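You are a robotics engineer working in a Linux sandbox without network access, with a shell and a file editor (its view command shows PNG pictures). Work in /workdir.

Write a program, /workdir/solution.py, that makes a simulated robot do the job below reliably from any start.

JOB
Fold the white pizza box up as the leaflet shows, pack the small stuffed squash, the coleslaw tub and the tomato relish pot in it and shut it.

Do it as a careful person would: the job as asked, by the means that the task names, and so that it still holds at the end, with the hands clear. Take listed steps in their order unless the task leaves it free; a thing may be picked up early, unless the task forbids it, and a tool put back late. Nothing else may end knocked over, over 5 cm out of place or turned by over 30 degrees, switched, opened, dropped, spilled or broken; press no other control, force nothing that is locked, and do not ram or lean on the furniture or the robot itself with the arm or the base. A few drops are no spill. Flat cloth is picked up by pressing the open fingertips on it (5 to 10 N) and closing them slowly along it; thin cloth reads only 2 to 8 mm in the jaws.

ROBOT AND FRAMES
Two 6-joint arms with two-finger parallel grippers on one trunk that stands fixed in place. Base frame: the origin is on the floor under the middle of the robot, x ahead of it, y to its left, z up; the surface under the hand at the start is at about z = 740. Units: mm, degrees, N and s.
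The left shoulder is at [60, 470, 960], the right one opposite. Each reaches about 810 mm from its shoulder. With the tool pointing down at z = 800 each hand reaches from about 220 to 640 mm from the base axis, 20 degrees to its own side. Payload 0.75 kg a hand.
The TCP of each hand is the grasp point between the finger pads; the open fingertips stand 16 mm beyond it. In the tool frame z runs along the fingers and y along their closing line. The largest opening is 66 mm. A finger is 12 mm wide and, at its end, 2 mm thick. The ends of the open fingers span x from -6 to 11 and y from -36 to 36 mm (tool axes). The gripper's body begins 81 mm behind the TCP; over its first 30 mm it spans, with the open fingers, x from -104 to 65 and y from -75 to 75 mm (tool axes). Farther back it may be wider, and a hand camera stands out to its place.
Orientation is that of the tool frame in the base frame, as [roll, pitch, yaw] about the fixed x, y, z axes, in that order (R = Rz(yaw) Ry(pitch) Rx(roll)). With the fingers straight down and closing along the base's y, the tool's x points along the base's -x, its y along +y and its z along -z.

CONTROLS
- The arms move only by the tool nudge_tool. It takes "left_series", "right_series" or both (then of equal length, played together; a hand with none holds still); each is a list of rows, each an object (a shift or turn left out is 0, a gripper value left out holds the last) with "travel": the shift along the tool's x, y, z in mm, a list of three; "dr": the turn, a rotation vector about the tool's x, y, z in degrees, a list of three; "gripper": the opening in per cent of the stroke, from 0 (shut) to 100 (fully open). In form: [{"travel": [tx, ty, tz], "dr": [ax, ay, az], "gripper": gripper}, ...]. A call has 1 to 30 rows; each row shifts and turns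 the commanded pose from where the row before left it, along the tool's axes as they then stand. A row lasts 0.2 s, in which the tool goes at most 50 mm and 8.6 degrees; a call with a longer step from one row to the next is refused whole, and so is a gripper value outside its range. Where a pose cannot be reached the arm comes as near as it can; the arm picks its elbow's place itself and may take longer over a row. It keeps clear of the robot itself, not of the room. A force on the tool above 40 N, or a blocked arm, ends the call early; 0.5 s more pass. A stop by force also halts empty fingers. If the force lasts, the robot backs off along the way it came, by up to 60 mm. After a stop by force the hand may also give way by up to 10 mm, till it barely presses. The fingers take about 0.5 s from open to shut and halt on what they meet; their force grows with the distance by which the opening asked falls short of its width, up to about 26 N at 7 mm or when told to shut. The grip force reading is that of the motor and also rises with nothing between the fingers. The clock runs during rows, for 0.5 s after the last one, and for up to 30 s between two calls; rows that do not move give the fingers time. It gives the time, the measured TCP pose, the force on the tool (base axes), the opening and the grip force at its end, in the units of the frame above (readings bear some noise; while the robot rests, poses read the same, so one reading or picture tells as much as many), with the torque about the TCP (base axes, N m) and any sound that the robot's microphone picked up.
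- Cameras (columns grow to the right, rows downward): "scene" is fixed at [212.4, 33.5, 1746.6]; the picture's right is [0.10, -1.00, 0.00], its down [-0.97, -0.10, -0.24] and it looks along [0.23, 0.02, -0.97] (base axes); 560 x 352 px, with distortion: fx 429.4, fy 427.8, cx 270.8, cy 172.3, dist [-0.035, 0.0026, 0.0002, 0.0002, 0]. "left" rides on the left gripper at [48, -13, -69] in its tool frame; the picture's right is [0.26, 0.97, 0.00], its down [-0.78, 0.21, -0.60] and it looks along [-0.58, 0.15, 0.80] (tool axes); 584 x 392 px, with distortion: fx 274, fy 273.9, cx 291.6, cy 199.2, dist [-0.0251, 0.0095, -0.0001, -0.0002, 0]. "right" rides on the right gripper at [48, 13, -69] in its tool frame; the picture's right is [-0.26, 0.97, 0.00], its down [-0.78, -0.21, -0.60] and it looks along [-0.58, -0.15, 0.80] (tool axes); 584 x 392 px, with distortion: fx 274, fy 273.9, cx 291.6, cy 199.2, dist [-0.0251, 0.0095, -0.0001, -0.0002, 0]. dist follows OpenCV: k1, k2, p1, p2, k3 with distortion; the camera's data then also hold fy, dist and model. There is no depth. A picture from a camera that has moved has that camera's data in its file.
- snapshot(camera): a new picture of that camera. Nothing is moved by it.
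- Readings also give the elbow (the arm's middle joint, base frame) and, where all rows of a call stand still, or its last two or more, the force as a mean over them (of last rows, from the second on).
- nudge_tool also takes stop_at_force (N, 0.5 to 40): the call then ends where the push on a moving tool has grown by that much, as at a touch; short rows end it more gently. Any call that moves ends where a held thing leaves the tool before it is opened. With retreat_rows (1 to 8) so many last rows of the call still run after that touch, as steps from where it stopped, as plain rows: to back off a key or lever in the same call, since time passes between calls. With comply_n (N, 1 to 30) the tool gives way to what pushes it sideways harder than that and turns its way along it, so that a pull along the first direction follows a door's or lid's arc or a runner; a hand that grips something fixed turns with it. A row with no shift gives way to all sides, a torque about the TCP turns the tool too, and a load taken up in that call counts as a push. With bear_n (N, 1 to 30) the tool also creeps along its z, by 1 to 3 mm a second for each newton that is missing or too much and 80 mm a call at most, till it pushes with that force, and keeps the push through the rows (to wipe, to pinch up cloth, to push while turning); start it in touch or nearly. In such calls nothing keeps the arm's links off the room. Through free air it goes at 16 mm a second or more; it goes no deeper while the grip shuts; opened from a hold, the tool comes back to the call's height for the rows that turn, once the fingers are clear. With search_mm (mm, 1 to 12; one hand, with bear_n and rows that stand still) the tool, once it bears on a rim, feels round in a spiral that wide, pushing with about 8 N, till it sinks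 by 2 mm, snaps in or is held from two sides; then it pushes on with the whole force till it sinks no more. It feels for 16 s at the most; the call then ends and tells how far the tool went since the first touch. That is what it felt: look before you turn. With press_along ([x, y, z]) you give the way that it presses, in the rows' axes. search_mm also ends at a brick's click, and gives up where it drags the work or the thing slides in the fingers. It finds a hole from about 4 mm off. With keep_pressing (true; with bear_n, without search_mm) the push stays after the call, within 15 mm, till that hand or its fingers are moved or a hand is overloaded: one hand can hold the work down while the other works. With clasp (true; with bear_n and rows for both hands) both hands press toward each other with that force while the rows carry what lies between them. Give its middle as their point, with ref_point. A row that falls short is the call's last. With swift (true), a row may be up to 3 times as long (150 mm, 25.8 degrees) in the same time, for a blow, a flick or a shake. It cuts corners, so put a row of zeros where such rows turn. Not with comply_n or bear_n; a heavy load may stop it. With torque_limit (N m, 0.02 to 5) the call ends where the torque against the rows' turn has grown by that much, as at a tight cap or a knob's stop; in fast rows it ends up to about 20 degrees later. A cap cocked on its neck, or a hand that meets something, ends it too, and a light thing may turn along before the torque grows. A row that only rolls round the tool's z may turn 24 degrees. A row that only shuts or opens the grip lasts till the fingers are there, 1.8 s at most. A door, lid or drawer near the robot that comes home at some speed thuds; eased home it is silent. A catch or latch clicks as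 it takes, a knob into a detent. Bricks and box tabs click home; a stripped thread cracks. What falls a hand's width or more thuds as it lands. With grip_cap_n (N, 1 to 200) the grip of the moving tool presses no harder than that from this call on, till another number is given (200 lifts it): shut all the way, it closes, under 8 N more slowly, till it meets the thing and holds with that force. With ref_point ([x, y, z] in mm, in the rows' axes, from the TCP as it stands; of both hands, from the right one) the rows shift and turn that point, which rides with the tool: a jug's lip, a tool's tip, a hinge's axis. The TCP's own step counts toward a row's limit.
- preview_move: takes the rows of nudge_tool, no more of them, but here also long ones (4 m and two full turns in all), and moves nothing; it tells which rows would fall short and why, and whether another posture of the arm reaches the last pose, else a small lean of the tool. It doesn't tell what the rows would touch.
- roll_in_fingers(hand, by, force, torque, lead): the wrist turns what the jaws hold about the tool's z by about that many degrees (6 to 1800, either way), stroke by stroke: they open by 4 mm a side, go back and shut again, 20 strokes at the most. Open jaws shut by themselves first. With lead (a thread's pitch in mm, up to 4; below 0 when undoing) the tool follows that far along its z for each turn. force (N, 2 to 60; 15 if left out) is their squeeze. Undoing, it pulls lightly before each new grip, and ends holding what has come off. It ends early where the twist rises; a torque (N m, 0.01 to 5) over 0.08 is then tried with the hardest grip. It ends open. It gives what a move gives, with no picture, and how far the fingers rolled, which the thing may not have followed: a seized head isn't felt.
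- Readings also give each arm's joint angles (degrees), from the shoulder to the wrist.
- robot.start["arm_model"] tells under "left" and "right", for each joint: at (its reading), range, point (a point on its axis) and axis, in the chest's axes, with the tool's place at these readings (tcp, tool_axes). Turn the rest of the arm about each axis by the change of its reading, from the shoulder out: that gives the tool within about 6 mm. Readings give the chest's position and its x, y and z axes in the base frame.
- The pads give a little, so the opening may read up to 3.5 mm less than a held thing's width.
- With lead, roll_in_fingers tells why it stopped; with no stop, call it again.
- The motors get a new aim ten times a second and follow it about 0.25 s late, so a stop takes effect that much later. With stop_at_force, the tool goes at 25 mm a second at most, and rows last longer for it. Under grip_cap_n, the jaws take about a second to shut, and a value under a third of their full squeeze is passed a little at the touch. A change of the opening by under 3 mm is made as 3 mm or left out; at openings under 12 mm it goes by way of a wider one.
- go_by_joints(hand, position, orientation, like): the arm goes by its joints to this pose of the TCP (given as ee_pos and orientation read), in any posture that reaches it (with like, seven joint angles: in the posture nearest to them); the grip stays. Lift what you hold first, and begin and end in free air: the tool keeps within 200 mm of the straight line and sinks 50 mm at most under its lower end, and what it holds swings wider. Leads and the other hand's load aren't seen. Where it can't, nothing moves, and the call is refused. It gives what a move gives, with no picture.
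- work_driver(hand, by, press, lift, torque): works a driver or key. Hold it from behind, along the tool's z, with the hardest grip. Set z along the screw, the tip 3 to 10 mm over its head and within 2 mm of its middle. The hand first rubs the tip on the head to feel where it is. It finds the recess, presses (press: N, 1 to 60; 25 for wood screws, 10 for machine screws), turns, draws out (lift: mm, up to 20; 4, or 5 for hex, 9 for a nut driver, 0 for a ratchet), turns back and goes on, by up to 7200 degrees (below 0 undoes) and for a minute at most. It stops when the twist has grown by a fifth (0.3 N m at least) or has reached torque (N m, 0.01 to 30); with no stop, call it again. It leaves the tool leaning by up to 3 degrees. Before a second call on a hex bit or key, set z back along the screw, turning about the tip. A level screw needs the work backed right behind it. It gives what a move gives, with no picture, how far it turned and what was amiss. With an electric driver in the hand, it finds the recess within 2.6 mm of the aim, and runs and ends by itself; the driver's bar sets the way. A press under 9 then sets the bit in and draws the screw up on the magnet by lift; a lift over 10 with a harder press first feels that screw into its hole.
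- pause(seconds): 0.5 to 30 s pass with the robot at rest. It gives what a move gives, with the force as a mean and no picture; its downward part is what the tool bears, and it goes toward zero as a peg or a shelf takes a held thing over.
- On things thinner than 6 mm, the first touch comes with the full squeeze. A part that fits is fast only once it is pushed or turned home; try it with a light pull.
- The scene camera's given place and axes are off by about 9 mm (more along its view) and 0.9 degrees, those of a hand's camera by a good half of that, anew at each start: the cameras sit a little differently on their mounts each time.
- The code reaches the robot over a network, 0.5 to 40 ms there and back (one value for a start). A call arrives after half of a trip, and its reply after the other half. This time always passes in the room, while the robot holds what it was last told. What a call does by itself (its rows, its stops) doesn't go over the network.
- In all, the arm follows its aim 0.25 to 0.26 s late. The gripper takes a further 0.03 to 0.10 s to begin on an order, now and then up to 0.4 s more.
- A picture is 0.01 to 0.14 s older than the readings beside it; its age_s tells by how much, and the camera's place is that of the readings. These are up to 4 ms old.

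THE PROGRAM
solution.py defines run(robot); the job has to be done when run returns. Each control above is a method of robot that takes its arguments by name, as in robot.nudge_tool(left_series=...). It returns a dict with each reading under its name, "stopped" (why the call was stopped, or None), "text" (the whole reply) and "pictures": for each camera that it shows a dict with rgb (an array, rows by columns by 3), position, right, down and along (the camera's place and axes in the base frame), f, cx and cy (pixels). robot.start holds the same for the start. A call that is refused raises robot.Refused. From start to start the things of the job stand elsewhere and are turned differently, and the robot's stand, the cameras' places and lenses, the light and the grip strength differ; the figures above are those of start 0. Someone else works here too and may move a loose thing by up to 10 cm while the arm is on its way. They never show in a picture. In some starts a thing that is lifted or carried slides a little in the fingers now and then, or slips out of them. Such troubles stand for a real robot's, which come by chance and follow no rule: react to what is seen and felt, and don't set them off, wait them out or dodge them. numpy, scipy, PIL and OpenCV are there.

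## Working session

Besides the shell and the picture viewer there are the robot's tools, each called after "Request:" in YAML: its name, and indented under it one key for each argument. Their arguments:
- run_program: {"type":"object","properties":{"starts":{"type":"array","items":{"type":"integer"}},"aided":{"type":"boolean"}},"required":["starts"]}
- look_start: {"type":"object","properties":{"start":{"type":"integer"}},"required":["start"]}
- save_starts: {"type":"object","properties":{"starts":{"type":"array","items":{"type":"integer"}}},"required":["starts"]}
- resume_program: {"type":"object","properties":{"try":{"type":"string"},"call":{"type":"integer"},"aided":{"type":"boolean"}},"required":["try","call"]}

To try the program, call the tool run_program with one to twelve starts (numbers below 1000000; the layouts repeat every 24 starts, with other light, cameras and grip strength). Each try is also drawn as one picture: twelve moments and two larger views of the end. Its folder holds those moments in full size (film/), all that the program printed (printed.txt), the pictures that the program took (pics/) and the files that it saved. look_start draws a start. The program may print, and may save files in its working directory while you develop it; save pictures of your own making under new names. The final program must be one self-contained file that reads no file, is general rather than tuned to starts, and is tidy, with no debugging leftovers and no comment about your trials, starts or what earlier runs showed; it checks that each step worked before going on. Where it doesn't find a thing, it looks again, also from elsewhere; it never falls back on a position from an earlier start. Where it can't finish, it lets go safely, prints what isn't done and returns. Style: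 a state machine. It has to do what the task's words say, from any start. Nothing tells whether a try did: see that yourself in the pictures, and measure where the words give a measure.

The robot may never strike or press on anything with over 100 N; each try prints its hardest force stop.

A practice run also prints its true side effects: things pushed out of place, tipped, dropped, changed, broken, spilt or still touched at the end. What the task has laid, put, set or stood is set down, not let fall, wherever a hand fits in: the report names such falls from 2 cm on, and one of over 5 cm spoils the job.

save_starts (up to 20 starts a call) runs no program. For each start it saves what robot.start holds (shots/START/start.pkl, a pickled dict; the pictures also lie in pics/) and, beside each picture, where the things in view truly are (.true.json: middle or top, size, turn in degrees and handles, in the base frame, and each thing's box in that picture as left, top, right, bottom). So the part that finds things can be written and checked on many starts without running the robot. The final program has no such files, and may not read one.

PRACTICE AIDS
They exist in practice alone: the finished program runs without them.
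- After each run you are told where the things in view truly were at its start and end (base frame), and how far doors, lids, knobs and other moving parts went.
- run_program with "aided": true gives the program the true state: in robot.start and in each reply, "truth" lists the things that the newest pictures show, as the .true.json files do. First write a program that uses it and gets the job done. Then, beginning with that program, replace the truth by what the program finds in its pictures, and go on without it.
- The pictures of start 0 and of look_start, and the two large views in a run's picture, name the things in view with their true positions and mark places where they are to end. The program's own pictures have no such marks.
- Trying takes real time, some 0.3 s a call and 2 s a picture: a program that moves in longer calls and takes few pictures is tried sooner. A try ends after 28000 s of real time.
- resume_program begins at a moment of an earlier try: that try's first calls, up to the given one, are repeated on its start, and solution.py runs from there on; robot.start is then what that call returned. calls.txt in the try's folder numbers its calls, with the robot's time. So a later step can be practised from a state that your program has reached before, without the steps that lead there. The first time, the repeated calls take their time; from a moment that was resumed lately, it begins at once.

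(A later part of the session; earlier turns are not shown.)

```bash
cd /workdir; grep -v "travel\|home_in\|park\|^== " runs/111_*/out.txt | sed 's/ e \[[^]]*\]//; s/ F \[[^]]*\]//; s/np.float64//' | cut -c1-170 | head -150
```

```text
  SPOT 1 scene relish pot 1.00 [343.5 236.5 750.0] 0 level 750.0 err [0.5 -4.5] 5
  SPOT 1 scene coleslaw tub 1.00 [420.0 231.0 750.0] 0 level 750.0 err [0.0 -3.0] 5
  SPOT 1 scene squash 0.77 [544.0 221.5 750.0] 167 level 750.0 err [5.0 -2.5] -8
 CARRY Slide [-101.8 40.0 28.0] [452.1 -77.8] -5 -> [368.1 -17.8] -5
  LOOK 2 right 34 0.76 blur 1.4 moved [-2.1 2.7] 0.3 err [0.2 0.1] 0.5 rise 0.4 [-0.1 0.1] wt 85(93)~1.5 iw 93(87)~1.4 nw 38(42)~6.0 fwg 37(41)~4.0 0.2s
   540 carry:1101<g r tip [-102.9 40.5 27.3] op 24.2/0 box 450,-75 -5
   541 carry:1102<g r tip [-101.4 39.7 26.1] op 1.8/31 box 449,-74 -5
   542 carry:1104<g r tip [-100.7 40.6 27.2] op 1.8/30 box 365,-19 -5
   543 withdraw:1356<carry r tip [-100.7 37.9 84.8] op 66.0/0 box 365,-19 -5
  LOOK 3 right 37 0.77 blur 1.3 moved [-1.7 -1.4] 0.0 err [1.3 0.1] 0.3 rise 0.4 [-0.0 -0.0] wt 85(93)~1.5 iw 93(87)~1.4 nw 38(42)~6.0 fwg 37(41)~4.0 0.2s
 STEP Pack {'pick': Grip(side=-1, heading=(35.52399834665895), tilt=21, roll=0), 'place': Grip(side=-1, heading=-30, tilt=21, roll=0)} margin 43 at [366.3 -19.1] -5 cpu 2
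  SPOT 4 left relish pot 1.25 [344.8 238.0 752.0] 0 level 750.0 err [1.8 -3.0] 5
   551 take:2283<_co2 l tip [-39.7 257.3 19.7] op 66.0/0 box 365,-19 -5
   552 take:2284<_co2 l tip [-40.3 258.2 17.9] op 38.0/5 box 365,-19 -5
   553 carry:2290<_co2 l tip [-33.8 229.4 72.5] op 38.0/5 pot 347,214,820 t0 B[-38.2 230.5] box 365,-19 -5
   554 _co2:2639<pack l tip [-28.3 212.1 72.4] op 66.0/0 pot 346,213,765 t0 B[-39.1 229.5] box 365,-19 -5
DROP relish pot 0.1 box 365,-19 -5
PRINT pack: dropped
   556 let_go:455<run l tip [-37.3 205.1 169.5] op 66.0/0 box 365,-19 -5
  SPOT 5 scene relish pot 1.00 [347.0 209.0 750.0] 0 level 750.0 err [1.0 -4.0] 12
 STEP Pack {'pick': Grip(side=-1, heading=(32.71637588398103), tilt=27, roll=0), 'place': Grip(side=-1, heading=-70, tilt=27, roll=0)} margin 41 at [366.3 -19.1] -5 cpu 0
  SPOT 6 left relish pot 1.25 [348.1 209.5 751.7] 0 level 750.0 err [2.1 -3.5] 12
   562 take:2283<_co2 l tip [-34.2 227.9 18.1] op 66.0/0 box 365,-19 -5
   563 take:2284<_co2 l tip [-32.7 229.6 17.5] op 37.7/6 box 365,-19 -5
   564 carry:2290<_co2 l tip [4.7 99.6 73.0] op 37.7/6 pot 373,83,821 t0 B[-0.9 102.3] box 365,-19 -5
   565 _co2:2639<pack l tip [16.1 64.3 73.6] op 65.8/0 pot 383,141,755 t180 B[4.0 161.0] box 365,-19 -5
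DROP relish pot 0.55 box 365,-19 -5
PRINT pack: dropped
   567 let_go:455<run l tip [1.3 68.2 168.5] op 65.8/0 box 365,-19 -5
  SPOT 7 scene relish pot 0.33 [217.0 -40.0 750.0] 0 level None err [-166.0 -181.0] -23
  SPOT 8 left relish pot 0.29 [138.5 111.3 750.0] 0 level None err [-244.5 -29.7] -23
  SPOT 9 left relish pot 0.24 [321.6 313.6 755.0] 0 level None err [-61.4 172.6] -23
  SPOT 10 left relish pot 0.33 [279.4 297.9 755.0] 0 level None err [-103.6 156.9] -23
  SPOT 11 left relish pot 0.24 [146.6 90.2 741.2] 0 level None err [-236.4 -50.8] -23
  SPOT 12 right relish pot 0.33 [225.4 -128.0 753.0] 0 level None err [-157.6 -269.0] -23
  SPOT 13 right relish pot 0.15 [342.7 -292.3 735.1] 0 level None err [-40.3 -433.3] -23
PRINT pack: some of the food is not to be seen
  SPOT 14 scene relish pot 0.33 [217.0 -40.0 750.0] 0 level None err [-166.0 -181.0] -23
  SPOT 15 left relish pot 0.29 [138.5 111.3 750.0] 0 level None err [-244.5 -29.7] -23
  SPOT 16 left relish pot 0.20 [717.0 529.6 750.0] 0 level None err [334.0 388.6] -23
  SPOT 17 left relish pot 0.33 [279.0 297.8 751.0] 0 level None err [-104.0 156.8] -23
  SPOT 18 left relish pot 0.25 [147.6 85.9 751.9] 0 level None err [-235.4 -55.1] -23
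  SPOT 19 right relish pot 0.39 [227.7 -125.8 735.1] 0 level None err [-155.3 -266.8] -23
  SPOT 20 right relish pot 0.14 [342.9 -293.5 735.1] 0 level None err [-40.1 -434.5] -23
PRINT pack: some of the food is not to be seen
  SPOT 21 scene relish pot 0.33 [217.0 -40.0 750.0] 0 level None err [-166.0 -181.0] -23
  SPOT 22 left relish pot 0.28 [138.5 111.3 750.0] 0 level None err [-244.5 -29.7] -23
  SPOT 23 left relish pot 0.20 [648.5 398.1 750.0] 0 level None err [265.5 257.1] -23
  SPOT 24 left relish pot 0.33 [283.1 301.6 754.9] 0 level None err [-99.9 160.6] -23
  SPOT 25 left relish pot 0.25 [147.3 92.0 744.2] 0 level None err [-235.7 -49.0] -23
  SPOT 26 right relish pot 0.36 [227.5 -126.1 735.2] 0 level None err [-155.5 -267.1] -23
  SPOT 27 right relish pot 0.17 [268.0 -142.6 750.0] 0 level None err [-115.0 -283.6] -23
PRINT pack: some of the food is not to be seen
  SPOT 28 scene relish pot 0.33 [217.0 -40.0 750.0] 0 level None err [-166.0 -181.0] -23
  SPOT 29 left relish pot 0.28 [138.5 112.8 750.0] 0 level None err [-244.5 -28.2] -23
  SPOT 30 left relish pot 0.26 [322.1 314.2 755.0] 0 level None err [-60.9 173.2] -23
  SPOT 31 left relish pot 0.32 [279.1 297.6 746.0] 0 level None err [-103.9 156.6] -23
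  SPOT 32 left relish pot 0.27 [296.8 55.5 739.4] 0 level None err [-86.2 -85.5] -23
  SPOT 33 right relish pot 0.39 [228.2 -126.8 746.0] 0 level None err [-154.8 -267.8] -23
  SPOT 34 right relish pot 0.16 [343.8 -290.3 735.1] 0 level None err [-39.2 -431.3] -23
PRINT pack: some of the food is not to be seen
  SPOT 35 scene relish pot 0.33 [217.0 -40.0 750.0] 0 level None err [-166.0 -181.0] -23
  SPOT 36 left relish pot 0.29 [138.0 109.3 750.0] 0 level None err [-245.0 -31.7] -23
  SPOT 37 left relish pot 0.23 [323.1 315.6 755.0] 0 level None err [-59.9 174.6] -23
  SPOT 38 left relish pot 0.33 [277.0 294.4 740.1] 0 level None err [-106.0 153.4] -23
  SPOT 39 left relish pot 0.26 [146.8 85.5 742.2] 0 level None err [-236.2 -55.5] -23
  SPOT 40 right relish pot 0.35 [227.6 -126.3 746.0] 0 level None err [-155.4 -267.3] -23
  SPOT 41 right relish pot 0.18 [274.0 -144.1 750.0] 0 level None err [-109.0 -285.1] -23
PRINT pack: some of the food is not to be seen
  SPOT 42 scene relish pot 0.33 [217.5 -39.5 750.0] 0 level None err [-165.5 -180.5] -23
  SPOT 43 left relish pot 0.28 [138.5 110.3 750.0] 0 level None err [-244.5 -30.7] -23
  SPOT 44 left relish pot 0.25 [324.1 316.2 755.0] 0 level None err [-58.9 175.2] -23
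  SPOT 45 left relish pot 0.33 [279.4 297.4 741.1] 0 level None err [-103.6 156.4] -23
  SPOT 46 left relish pot 0.25 [146.7 89.3 739.3] 0 level None err [-236.3 -51.7] -23
  SPOT 47 right relish pot 0.38 [228.0 -125.1 735.2] 0 level None err [-155.0 -266.1] -23
  SPOT 48 right relish pot 0.15 [343.8 -292.6 735.1] 0 level None err [-39.2 -433.6] -23
PRINT pack: some of the food is not to be seen
  SPOT 49 scene relish pot 0.33 [217.0 -40.0 750.0] 0 level None err [-166.0 -181.0] -23
  SPOT 50 left relish pot 0.29 [268.5 252.1 751.0] 0 level None err [-114.5 111.1] -23
  SPOT 51 left relish pot 0.21 [736.0 523.1 750.0] 0 level None err [353.0 382.1] -23
  SPOT 52 left relish pot 0.32 [277.9 296.5 755.0] 0 level None err [-105.1 155.5] -23
  SPOT 53 left relish pot 0.24 [294.7 56.0 750.0] 0 level None err [-88.3 -85.0] -23
  SPOT 54 right relish pot 0.30 [227.6 -127.3 751.0] 0 level None err [-155.4 -268.3] -23
  SPOT 55 right relish pot 0.16 [358.9 -267.4 738.1] 0 level None err [-24.1 -408.4] -23
PRINT pack: some of the food is not to be seen
  SPOT 56 scene relish pot 0.33 [217.0 -40.0 750.0] 0 level None err [-166.0 -181.0] -23
  SPOT 57 left relish pot 0.28 [268.5 237.3 750.0] 0 level None err [-114.5 96.3] -23
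  SPOT 58 left relish pot 0.21 [750.0 185.1 750.0] 0 level None err [367.0 44.1] -23
  SPOT 59 left relish pot 0.33 [277.9 295.4 740.1] 0 level None err [-105.1 154.4] -23
  SPOT 60 left relish pot 0.24 [295.7 56.0 750.0] 0 level None err [-87.3 -85.0] -23
  SPOT 61 right relish pot 0.31 [282.2 -70.0 752.9] 0 level None err [-100.8 -211.0] -23
  SPOT 62 right relish pot 0.22 [270.0 -198.6 750.0] 0 level None err [-113.0 -339.6] -23
PRINT pack: some of the food is not to be seen
  SPOT 63 scene relish pot 0.33 [217.0 -40.0 750.0] 0 level None err [-166.0 -181.0] -23
  SPOT 64 left relish pot 0.29 [138.5 113.3 750.0] 0 level None err [-244.5 -27.7] -23
  SPOT 65 left relish pot 0.20 [738.5 525.6 750.0] 0 level None err [355.5 384.6] -23
  SPOT 66 left relish pot 0.32 [279.9 297.3 740.1] 0 level None err [-103.1 156.3] -23
  SPOT 67 left relish pot 0.25 [295.9 55.5 745.2] 0 level None err [-87.1 -85.5] -23
  SPOT 68 right relish pot 0.28 [298.7 -168.7 735.2] 0 level None err [-84.3 -309.7] -23
  SPOT 69 right relish pot 0.14 [360.6 -266.4 735.2] 0 level None err [-22.4 -407.4] -23
PRINT pack: some of the food is not to be seen
  SPOT 70 scene relish pot 0.33 [217.0 -40.0 750.0] 0 level None err [-166.0 -181.0] -23
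  SPOT 71 left relish pot 0.28 [138.0 110.3 750.0] 0 level None err [-245.0 -30.7] -23
  SPOT 72 left relish pot 0.19 [729.5 523.1 750.0] 0 level None err [346.5 382.1] -23
  SPOT 73 left relish pot 0.33 [281.3 301.3 754.9] 0 level None err [-101.7 160.3] -23
  SPOT 74 left relish pot 0.23 [213.8 40.4 741.1] 0 level None err [-169.2 -100.6] -23
  SPOT 75 right relish pot 0.29 [298.8 -168.5 754.9] 0 level None err [-84.2 -309.5] -23
  SPOT 76 right relish pot 0.15 [342.0 -291.4 739.0] 0 level None err [-41.0 -432.4] -23
PRINT pack: some of the food is not to be seen
  SPOT 77 scene relish pot 0.33 [217.0 -40.0 750.0] 0 level None err [-166.0 -181.0] -23
  SPOT 78 left relish pot 0.29 [138.5 106.8 750.0] 0 level None err [-244.5 -34.2] -23
  SPOT 79 left relish pot 0.21 [736.5 527.1 750.0] 0 level None err [353.5 386.1] -23
  SPOT 80 left relish pot 0.33 [278.3 295.4 741.1] 0 level None err [-104.7 154.4] -23
  SPOT 81 left relish pot 0.26 [146.8 89.6 742.2] 0 level None err [-236.2 -51.4] -23
  SPOT 82 right relish pot 0.28 [297.3 -168.2 736.1] 0 level None err [-85.7 -309.2] -23
  SPOT 83 right relish pot 0.18 [269.5 -202.6 750.0] 0 level None err [-113.5 -343.6] -23
PRINT pack: some of the food is not to be seen
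  SPOT 84 scene relish pot 0.33 [217.0 -40.0 750.0] 0 level None err [-166.0 -181.0] -23
  SPOT 85 left relish pot 0.29 [268.6 249.0 746.1] 0 level None err [-114.4 108.0] -23
  SPOT 86 left relish pot 0.23 [326.6 316.1 751.0] 0 level None err [-56.4 175.1] -23
  SPOT 87 left relish pot 0.35 [279.2 298.4 753.0] 0 level None err [-103.8 157.4] -23
  SPOT 88 left relish pot 0.26 [297.0 55.6 740.3] 0 level None err [-86.0 -85.4] -23
  SPOT 89 right relish pot 0.39 [226.0 -125.9 736.1] 0 level None err [-157.0 -266.9] -23
  SPOT 90 right relish pot 0.42 [398.0 -136.1 750.0] 0 level None err [15.0 -277.1] -23
PRINT pack: some of the food is not to be seen
  SPOT 91 scene relish pot 0.33 [217.0 -40.0 750.0] 0 level None err [-166.0 -181.0] -23
  SPOT 92 left relish pot 0.29 [138.0 106.8 750.0] 0 level None err [-245.0 -34.2] -23
  SPOT 93 left relish pot 0.25 [322.2 314.2 755.0] 0 level None err [-60.8 173.2] -23
  SPOT 94 left relish pot 0.32 [272.2 289.4 753.0] 0 level None err [-110.8 148.4] -23
  SPOT 95 left relish pot 0.24 [148.9 92.9 751.0] 0 level None err [-234.1 -48.1] -23
  SPOT 96 right relish pot 0.36 [228.8 -128.5 753.0] 0 level None err [-154.2 -269.5] -23
  SPOT 97 right relish pot 0.15 [358.0 -269.7 747.0] 0 level None err [-25.0 -410.7] -23
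PRINT pack: some of the food is not to be seen
  SPOT 98 scene relish pot 0.33 [217.0 -40.0 750.0] 0 level None err [-166.0 -181.0] -23
  SPOT 99 left relish pot 0.28 [268.6 248.1 748.0] 0 level None err [-114.4 107.1] -23
  SPOT 100 left relish pot 0.26 [323.2 315.1 755.0] 0 level None err [-59.8 174.1] -23
  SPOT 101 left relish pot 0.31 [276.5 293.8 740.1] 0 level None err [-106.5 152.8] -23
  SPOT 102 left relish pot 0.24 [294.5 55.7 752.9] 0 level None err [-88.5 -85.3] -23
  SPOT 103 right relish pot 0.28 [266.9 -202.0 752.0] 0 level None err [-116.1 -343.0] -23
  SPOT 104 right relish pot 0.16 [343.8 -293.0 735.1] 0 level None err [-39.2 -434.0] -23
PRINT pack: some of the food is not to be seen
  SPOT 105 scene relish pot 0.33 [217.0 -40.0 750.0] 0 level None err [-166.0 -181.0] -23
  SPOT 106 left relish pot 0.29 [137.5 109.3 750.0] 0 level None err [-245.5 -31.7] -23
  SPOT 107 left relish pot 0.20 [732.5 520.6 750.0] 0 level None err [349.5 379.6] -23
  SPOT 108 left relish pot 0.33 [277.6 293.6 735.1] 0 level None err [-105.4 152.6] -23
  SPOT 109 left relish pot 0.26 [145.2 88.3 735.4] 0 level None err [-237.8 -52.7] -23
  SPOT 110 right relish pot 0.30 [281.6 -69.9 749.0] 0 level None err [-101.4 -210.9] -23
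  SPOT 111 right relish pot 0.15 [358.4 -267.9 736.2] 0 level None err [-24.6 -408.9] -23
PRINT pack: some of the food is not to be seen
  SPOT 112 scene relish pot 0.33 [217.0 -40.0 750.0] 0 level None err [-166.0 -181.0] -23
```

```bash
cd /workdir && ls && wc -l src/* && cat build.sh && diff -rq src src_108
```

```text
build.sh
dev
last.sh
mk.sh
mont.py
pics
res.py
runs
seg.sh
shots
sol_100.py
solution.py
src
src_093
src_099
src_108
st.py
start0
sum.py
v
    93 src/a_geom.py
   364 src/b_arm.py
   191 src/c_card.py
   264 src/d_see.py
   126 src/e_room.py
   415 src/f_work.py
   396 src/g_fold.py
   216 src/h_lid.py
   309 src/i_pack.py
   128 src/j_main.py
  2502 total
#!/bin/bash
# build.sh [dev file]: core.py = library for offline tests; solution.py = library (+ dev hook)
cd /workdir; cat src/*.py > dev/core.py; cat src/*.py ${1:+dev/$1.py} > solution.py
Files src/f_work.py and src_108/f_work.py differ
Files src/g_fold.py and src_108/g_fold.py differ
Files src/i_pack.py and src_108/i_pack.py differ
```

```bash
cd /workdir && cat src/i_pack* src/j_main*
```

```text
# ---------------------------------------------------------------- packing

class Food(NamedTuple):
    name: str
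    width: float
    length: float
    height: float
    spots: tuple  # its place in the box, and the one that it takes if the other round food is at the back
    likely: float  # the least score of a sighting

    @property
    def oblong(self):
        return self.length > self.width

    def beside(self, packed):
        """The food in its place beside those that are packed, in the box's frame."""
        second = any(not item.food.oblong and item.foot[1] < 0 for item in packed.values())
        return Item(self, vec(*self.spots[-second], CARD), 90)


FOODS = [Food("relish pot", 42, 42, 30, ((42, -42), (42, 34)), .73), Food("coleslaw tub", 56, 56, 38, ((42, -36), (42, 24)), .73),
         Food("squash", 55, 123, 37, ((-44, -7),), .62)]


class Item(NamedTuple):
    """A food where it stands: the middle of its foot, the heading of its length, and its roll if it lies on a flank."""
    food: Food
    foot: np.ndarray
    heading: float = 0
    score: float = 0
    roll: float = 0

    def body(self):
        """Points round its top."""
        rim = Spotter.ROUND * vec(self.food.length, self.food.width, 0) / 2
        return self.foot + Z * self.food.height + rim @ about(2, self.heading).T

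    def seated(self, level):
        return self._replace(foot=vec(*self.foot[:2], level))


class Spotter:
    """Finds a food by its rim: a pale lid on something darker, or yellow flesh on something less yellow."""

    ROUND = np.column_stack([cosd(np.arange(0, 360, 9)), sind(np.arange(0, 360, 9)), np.zeros(40)])
    # By how much a side faces the camera, how far below the top its silhouette runs.
    RIM, BELLY = ((-.1, .2), (0, 6)), ((.05, .4), (7.5, 17))
    # The oblong food's rings: their size, and their height above its middle.
    SKIN, STUFFING = ((1, 11), (.93, -2), (.7, -13), (.4, -18)), ((.7, 12), (.4, 17))
    POWER = .16

    def __init__(self, view, food):
        self.view, self.food = view, food
        red, green, blue = cv2.split(view.colour)
        pale = (blue > .78 * red) & (view.green < .9) & (blue > 40)
        yellow = (np.minimum(green, .8 * red) - blue) / (red + green + blue + 15)
        self.filling = ((blue < .55 * red) & (view.green < 0) if food.oblong else pale).astype("f4")
        self.tone = np.clip(yellow / .06, 0, 5) if food.oblong else (
            np.log((blue + 15) / np.sqrt(red + 15)) / .18 - .6 * np.clip(view.green, 0, 2))

    def outline(self, feet, headings, every=1):
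        """Points of the silhouette and their outward normals; on the camera's side it runs below the rim."""
        half, spins, power = vec(self.food.length, self.food.width, 2) / 2, about(2, -headings), self.POWER * self.food.oblong
        signs, sizes = np.sign(self.ROUND[::every]), np.abs(self.ROUND[::every])
        points, normals = (signs * sizes ** (1 - power) * half) @ spins, unit(signs * sizes ** (1 + power) / half) @ spins
        points = feet[:, None] + points + Z * self.food.height
        sight = self.view.eye - points
        facing = (normals * sight).sum(-1, keepdims=True) / np.maximum(sight[..., 2:], 1)
        return points - Z * np.interp(facing, *(self.BELLY if self.food.oblong else self.RIM)), normals

    def scores(self, feet, headings, slack, every=1):
        view = self.view
        points, normals = self.outline(feet, headings, every)
        slack = max(slack, 1.3 * norm(feet[0] - view.eye) / view.focal[0])
        inner, outer = (view.pixels(points + normals * step) for step in (-slack, slack))
        step = np.tanh(view.sample(self.tone, inner) - view.sample(self.tone, outer))
        seen = 1 - view.sample(view.covered, inner)
        middle = points.mean(1, keepdims=True)
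        filled = view.sample(self.filling, view.pixels(middle + .72 * (points - middle)))
        if not self.food.oblong:
            below = points[..., 2] < feet[:, 2:] + self.food.height - 4
            step = step - .8 * below * view.sample(self.filling, outer)
        return ((step - .6 * (1 - filled)) * seen + .15 * (1 - seen)).mean(1)

    def best(self, middle, reach, shunned=(), box=None):
        """The likeliest place within some reach of a point, away from the shunned ones and not behind the box."""
        view, food = self.view, self.food
        feet = middle + 4 * np.array([(x, y, 0) for x in range(-reach // 4, reach // 4 + 1) for y in range(-reach // 4, reach // 4 + 1)])
        for point in shunned:
            feet = feet[norm((feet - point)[:, :2]) > 25]
        tops = view.pixels(feet[:, None] + Z * food.height + self.ROUND[::7] * food.width / 4)
        feet = feet[view.sample(self.filling, tops).mean(1) > .7]
        if box and len(feet):
            sights = feet + Z * food.height - view.eye
            feet = feet[SHEET.shades(box.frames(), view.eye, unit(sights))[0] > norm(sights)]
        if not len(feet):
            return Item(food, NOWHERE)
        headings = np.arange(0, 180, 10 if food.oblong else 180)
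        scores = np.array([self.scores(feet, np.full(len(feet), heading), 4, 2) for heading in headings])
        items = []
        for _ in range(3):
            heading, foot = np.unravel_index(scores.argmax(), scores.shape)
            items.append(self.refine(feet[foot], headings[heading]))
            scores[:, norm(feet - feet[foot]) < 20] = -1
        return max(items, key=lambda item: item.score)

    def refine(self, foot, heading):
        """Climb to the best fit; from near by, the size also tells how far off it is."""
        sight = unit(foot + Z * self.food.height - self.view.eye)
        free = [X, Y, 2 * sight * (norm(foot - self.view.eye) < 350)]
        moves = np.array(list(itertools.product(*[(0, -1, 1)] * 3, (0, -1, 1) if self.food.oblong else (0,))))
        for pitch in (3, 3, 2, 2, 1.5, 1.5, 1, 1, 1, .5, .5):
            feet, headings = foot + pitch * moves[:, :3] @ free, heading + pitch * moves[:, 3]
            scores = self.scores(feet, headings, max(pitch, 1.2))
            best = np.argmax(scores - .01 * np.maximum(np.abs(feet[:, 2] - TABLE - BOARD / 2) - BOARD, 0))
            foot, heading = feet[best], headings[best]
        return Item(self.food, foot, heading, self.scores(feet, headings, 2.5)[best])

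    def rolled(self, item):
        """An oblong food anew if the shape of its flesh shows it to lie on a flank."""
        view, flesh = self.view, np.pad(np.clip(self.tone - 2.2, -1, 1) * (1 - self.view.covered), 25).astype("f4")
        rim = np.sign(self.ROUND) * np.abs(self.ROUND) ** (1 - self.POWER) * vec(self.food.length, self.food.width, 0) / 2
        shapes = [np.vstack([rim * size + Z * up for size, up in rings]) for rings in (self.SKIN, self.STUFFING)]
        middle, fits = view.on_level(view.pixels(item.foot + Z * 21), TABLE + BOARD + 21), []
        for roll, heading in itertools.product((0, 62, -62), item.heading + np.arange(-10, 11, 4)):
            axes = about(2, heading) @ about(0, roll)
            skin, stuffing = (cv2.convexHull(np.int32(view.pixels(middle + shape @ axes.T))) for shape in shapes)
            mask = cv2.fillConvexPoly(np.zeros_like(view.covered), skin, 1)
            if unit(view.eye - middle) @ axes[:, 2] > .15:
                cv2.fillConvexPoly(mask, stuffing, 0)
            _, votes, _, shift = cv2.minMaxLoc(cv2.matchTemplate(flesh, mask, cv2.TM_CCORR))
            foot = view.on_level(view.pixels(middle) + shift - 25, middle[2]) - Z * 21
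            fits.append((votes, Item(self.food, foot, heading, votes / (mask.sum() + 1), roll)))
        best = max(fits, key=lambda fit: fit[0])[1]
        return best if best.roll and best.score > .7 else item


class Grip(NamedTuple):
    """How a hand stands to hold a food: the camera's heading, the lean toward it, and the lean to the side."""
    side: int
    heading: float
    tilt: float
    roll: float = 0

    def way(self, item, back=0, up=0):
        axes = turn(vec(cosd(self.heading), sind(self.heading), 0) * self.roll) @ lean(self.heading, self.tilt)
        tcp = item.foot + Z * (item.food.height - 7 + up) - back * axes[:, 2]
        return Way(tcp + axes @ fingertip(0, 0), axes)

    def lookout(self, item):
        way = self.way(item, 42 + .27 * item.food.length)
        return way.shifted(way.axes[:, 0] * .24 * item.food.length)

    def awkwardness(self):
        return .35 * self.tilt + .6 * abs(self.roll)


class Pick(Step):
    """Take a food from above."""
    CARRY, SQUEEZE = 62, 5.5

    def __init__(self, item, pick):
        self.item, self.pick, self.side = item, pick, pick.side

    @staticmethod
    def least_gap(work):
        """The gap to keep between the hand and other things; it is given up if there is no way otherwise."""
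        return np.clip(8 - 3 * work.setbacks, -4, 5)

    @classmethod
    def grips(cls, work, item):
        """For each hand and lean, the best way to take a food where it stands, and the room it leaves."""
        others = np.vstack([work.box.centre + outline_of(work.box, 2) @ work.box.axes.T,
                            *(other.body() for other in work.items.values() if other.food != item.food)])
        rolls = (0, 9, -9, 18, -18) if item.food.oblong else (0,)
        for (side, hand), tilt, roll in itertools.product(work.hands.items(), (0, 14, 21, 27, 38), rolls):
            bearing = atand(*(item.foot - SHOULDER[side])[1::-1])
            headings = item.heading + vec(0, 180) if item.food.oblong else bearing + vec(0, 20, -20, 45, -45, 75, -75)
            rooms = []
            for grip in (Grip(side, heading, tilt, roll) for heading in headings):
                ways = [grip.lookout(item), grip.way(item), grip.way(item, up=cls.CARRY)]
                room = min(work.room.leeway(hand, ways, Places(NOWHERE[None], vec(0)), low=False)[0], AMPLE - grip.awkwardness())
                if room > 5 and gap(ways[1], others) > cls.least_gap(work):
                    rooms.append((grip, room))
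            if rooms:
                yield max(rooms, key=lambda pair: pair[1])

    def aim(self, work, hand):
        """Look at the food from just above, and correct the grip."""
        food = self.item.food
        work.travel(hand, self.pick.lookout(self.item), self.CARRY + 30 if hand is work.left else work.ceiling())
        seen = work.spot(hand, self.item)
        if not seen:
            work.doubt(self.item)
            raise Setback(f"the {food.name} is not where it was")
        if seen.roll:
            self.roll_back(work, hand, seen)
            raise Setback(f"the {food.name} lay on its side")
        spin = (seen.heading - self.item.heading + 90) % 180 - 90 if food.oblong else 0
        if norm((seen.foot - self.item.foot)[:2]) > 20 or abs(spin) > 10:
            raise Setback(f"the {food.name} is not quite where it was")
        self.item, self.pick = seen, self.pick._replace(heading=self.pick.heading + spin)

    def roll_back(self, work, hand, item):
        """With shut fingers, push a food that lies on a flank by its upper rim, so that it drops upright."""
        face, axes = about(2, item.heading) @ Y * -np.sign(item.roll), self.pick.way(item).axes
        ways = [Way(item.foot + face * out + Z * up, axes, 0) for out, up in ((28, 80), (28, 40), (-22, 40), (-22, 80))]
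        work.lose(item.food)
        work.home_in(hand, ways[:1], grip_cap_n=200)
        work.glide(hand, ways[1:], step=8)

    def take(self, work, hand):
        """Close on the food gently."""
        food, grasp = self.item.food, self.pick.way(self.item)
        work.home_in(hand, [self.pick.way(self.item, 36)])
        work.glide(hand, [grasp], step=12)
        work.move(hand, [grasp._replace(grip=0)] * 9, grip_cap_n=self.SQUEEZE + 1.5 * (not food.oblong))
        if abs(hand.opening - food.width + 2) > 6:
            raise Setback(f"the {food.name} is not between the fingers")

    def carry(self, work, hand, ways, **options):
        width = hand.opening
        if not work.move(hand, [way._replace(width=width, grip=0) for way in ways], free=True, **options) or hand.opening < width - 6:
            work.lose(self.item.food)
            raise Setback(f"the {self.item.food.name} did not stay in the fingers")

    def set_down(self, work, hand, way):
        """Lower the food to where the hand stands at this waypoint, and let go of it."""
        self.carry(work, hand, [way.shifted(Z * up) for up in (7, 1)], step=5)
        work.move(hand, [way.shifted(Z)] * 3)


class Fetch(Pick):
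    """Move a food that no hand can pack from where it stands to where the packed ones stood."""

    @classmethod
    def option(cls, work, item):
        astray = work.vacated and norm((np.mean(work.vacated, 0) - item.foot)[:2]) > 40
        grips = list(cls.grips(work, item)) if astray else []
        return grips and cls(item, max(grips, key=lambda pair: pair[1] - .5 * abs(pair[0].roll))[0])

    def carry_out(self, work):
        hand = work.hands[self.side]
        self.aim(work, hand)
        self.take(work, hand)
        shift = (np.mean(work.vacated, 0) - self.item.foot) * [1, 1, 0]
        if self.item.food.oblong:
            along = about(2, self.item.heading) @ X
            shift = along * np.clip(shift @ along, -135, 135)
        moved = self.item._replace(foot=self.item.foot + shift)
        self.carry(work, hand, [self.pick.way(item, up=16) for item in (self.item, moved)], step=15)
        self.set_down(work, hand, self.pick.way(moved))
        work.items[moved.food] = moved
        work.glide(hand, [self.pick.way(moved, *off) for off in ((0, 30), (30, self.CARRY))], step=20)


class Pack(Pick):
    """Carry a food level just over the walls and set it down in its place."""

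    def __init__(self, item, pick, packed, place, room):
        super().__init__(item, pick)
        self.packed, self.place, self.room = packed, place, room
        self.keys = {pick.side: [place.way(packed, up=up) for up in (self.CARRY, 0)]}

    @classmethod
    def options(cls, work, item):
        obstacles = np.vstack([outline_of(work.box, 1), *(other.body() for other in work.packed.values())])
        packed, options = item.food.beside(work.packed), []
        for pick, room in cls.grips(work, item):
            for heading in (90, -90) if item.food.oblong else range(-170, 181, 20):
                place = pick._replace(heading=heading)
                ways = [place.way(packed, *off) for off in ((0, 0), (0, 30), (30, cls.CARRY))]
                if min(gap(way, obstacles) for way in ways) > cls.least_gap(work) + 1:
                    options.append(cls(item, pick, packed, place, room))
        return options

    def spin(self, yaw):
        return wrap(self.place.heading + yaw - self.pick.heading)

    def margin(self, work, places):
        start, end = self.pick.way(self.item, up=self.CARRY), self.keys[self.side][0]
        shares = vec(0, .33, .67, 1)
        tcps = start.tcp() + shares[:, None] * (places.at([end.tcp()]) - start.tcp())
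        axes = about(2, shares * self.spin(places.yaws)[:, None]) @ start.axes
        return np.minimum(np.minimum(super().margin(work, places), work.hands[self.side].spare(tcps, axes)), self.room)

    def over(self, box, share):
        """A waypoint on the way from where the food stood to its place."""
        start, end = self.item.seated(TABLE + CARD), box.at(*self.packed.foot)
        return self.pick._replace(heading=self.pick.heading + share * self.spin(box.yaw)).way(
            start._replace(foot=start.foot + share * (end - start.foot)), up=self.CARRY)

    def carry_out(self, work):
        hand, food, aimed = work.hands[self.side], self.item.food, work.box
        self.aim(work, hand)
        self.take(work, hand)
        self.carry(work, hand, [self.over(aimed, share) for share in (0, .2, .4)], step=20)
        if work.moved_meanwhile() and self.margin(work, Places.of(work.box))[0] < 0:
            self.carry(work, hand, [self.over(aimed, .2), self.over(aimed, 0), self.pick.way(self.item, up=14)], step=15)
            self.set_down(work, hand, self.pick.way(self.item))
            raise Setback("the box was not where it had been")
        there = self.place.way(self.packed).placed(work.box)
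        self.carry(work, hand, [*(self.over(work.box, share) for share in (.6, .8, 1)), there.shifted(Z * 14)], step=15)
        self.set_down(work, hand, there)
        work.packed[food] = self.packed
        work.vacated.append(work.items.pop(food).foot)
        work.glide(hand, work.placed([self.place.way(self.packed, *off) for off in ((0, 30), (30, self.CARRY))]), step=20)


# ---------------------------------------------------------------- the job

class Job:
    """The state machine. A state looks at what is left to do, does one piece of it and names the state that follows."""

    PATIENCE = 28

    def __init__(self, robot):
        self.work, self.visits = Workplace(robot), collections.Counter()

    def run(self, state="survey"):
        while state != "done":
            self.visits[state] += 1
            if self.visits[state] > self.PATIENCE:
                print(f"Not done: the job got no further than '{state.replace('_', ' ')}'.")
                break
            try:
                state = getattr(self, state)()
                self.work.setbacks = 0
            except (Setback, self.work.robot.Refused, ValueError, cv2.error) as trouble:
                print(f"{state.replace('_', ' ')}: {trouble}")
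                self.visits[state] += 1
                self.work.setbacks += 1
                self.work.let_go()

    def step(self, tasks, later=()):
        """Carry out a step for one of the tasks; tells whether there was any."""
        if tasks:
            step = self.work.choose(tasks, later)
            if not step:
                self.work.make_do()
                raise Setback("there is no room to work at the box")
            self.work.enlist(step.side)
            step.carry_out(self.work)
        return bool(tasks)

    def strokes(self, creases, kind=Stroke):
        """Tasks for the creases that do not stand yet, the most advanced first."""
        angles = self.work.box.angles
        return [kind.options(crease) for crease in sorted(creases, key=lambda crease: -angles[crease.panel])
                if angles[crease.panel] + angles[INNER] * (crease.panel == TOP) < crease.rest]

    def orbits(self, kind, corners):
        return [kind.options(corner) for corner in corners if self.work.box.angles[EARS[corner]] < kind.LEAST]

    def locked(self):
        """The front wall looks locked, and its tabs were heard to go in or have had many tries to."""
        return front_locked(self.work.box) and ("click" in self.work.heard or self.visits["lock_front"] > 6)

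    def survey(self):
        self.work.survey()
        return "raise_sides"

    def raise_sides(self):
        return "raise_sides" if self.step(self.strokes(SIDE_CREASES), self.orbits(Orbit, EARS)) else "turn_ears"

    def turn_ears(self):
        return "turn_ears" if self.step(self.orbits(Orbit, EARS), [Lock.options()]) else "crease_roll"

    def crease_roll(self):
        return "crease_roll" if self.step(self.strokes([ROLL_CREASE]), [Lock.options()]) else "raise_front"

    def raise_front(self):
        return "raise_front" if self.step(self.strokes([WALL_CREASE], WallStroke), [Lock.options()]) else "set_front"

    def set_front(self):
        self.step([WallStroke.options(UPRIGHT_CREASE)], [Lock.options()])
        return "lock_front" if self.work.box.angles[FRONT] > UPRIGHT_CREASE.rest else "raise_front"

    def lock_front(self):
        if not self.locked():
            self.step([Lock.options()])
        return "square_ears" if self.locked() else "lock_front" if front_stands(self.work.box) else "raise_front"

    def square_ears(self):
        tasks = self.orbits(SecondOrbit, [(-1, -1), (1, -1)])
        return "square_ears" if self.step(tasks, self.strokes(LID_CREASES)) else "bend_flaps"

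    def bend_flaps(self):
        later = [RaiseLid.options(self.work.box)]
        return "bend_flaps" if self.step(self.strokes(LID_CREASES), later) else "raise_lid"

    def raise_lid(self):
        if lid_angle(self.work.box) > 62:
            return "pack"
        self.step([RaiseLid.options(self.work.box)])
        return "raise_lid"

    def pack(self):
        work = self.work
        left = [food for food in FOODS if food not in work.packed]
        if not left:
            work.check_packing()
            return "tuck_lid" if len(work.packed) == len(FOODS) else "pack"
        if any(food not in work.items for food in left):
            work.find_food([food for food in left if food not in work.items])
        tasks = [task for task in (Pack.options(work, work.items[food]) for food in left) if task]
        steps = (work.choose([task], tasks[index + 1:]) for index, task in enumerate(tasks))
        step = next(filter(None, steps), None) or Fetch.option(work, work.items[left[0]])
        if not step:
            work.doubt(work.items[left[0]])
            raise Setback(f"the {left[0].name} is out of reach")
        work.enlist(step.side)
        step.carry_out(work)
        return "pack"

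    def tuck_lid(self):
        if lid_tucked(self.work.box):
            return "press_lid"
        self.step([[Clasp(self.work.box)]])
        return "tuck_lid"

    def press_lid(self):
        if not lid_tucked(self.work.box):
            return "tuck_lid"
        self.step([Press.options()])
        return "clear_hands" if lid_angle(self.work.box) > 174 else "press_lid"

    def clear_hands(self):
        self.work.park(self.work.hands.values(), self.work.ceiling())
        print("The box is folded, packed and shut.")
        return "done"


def run(robot):
    Job(robot).run()
```

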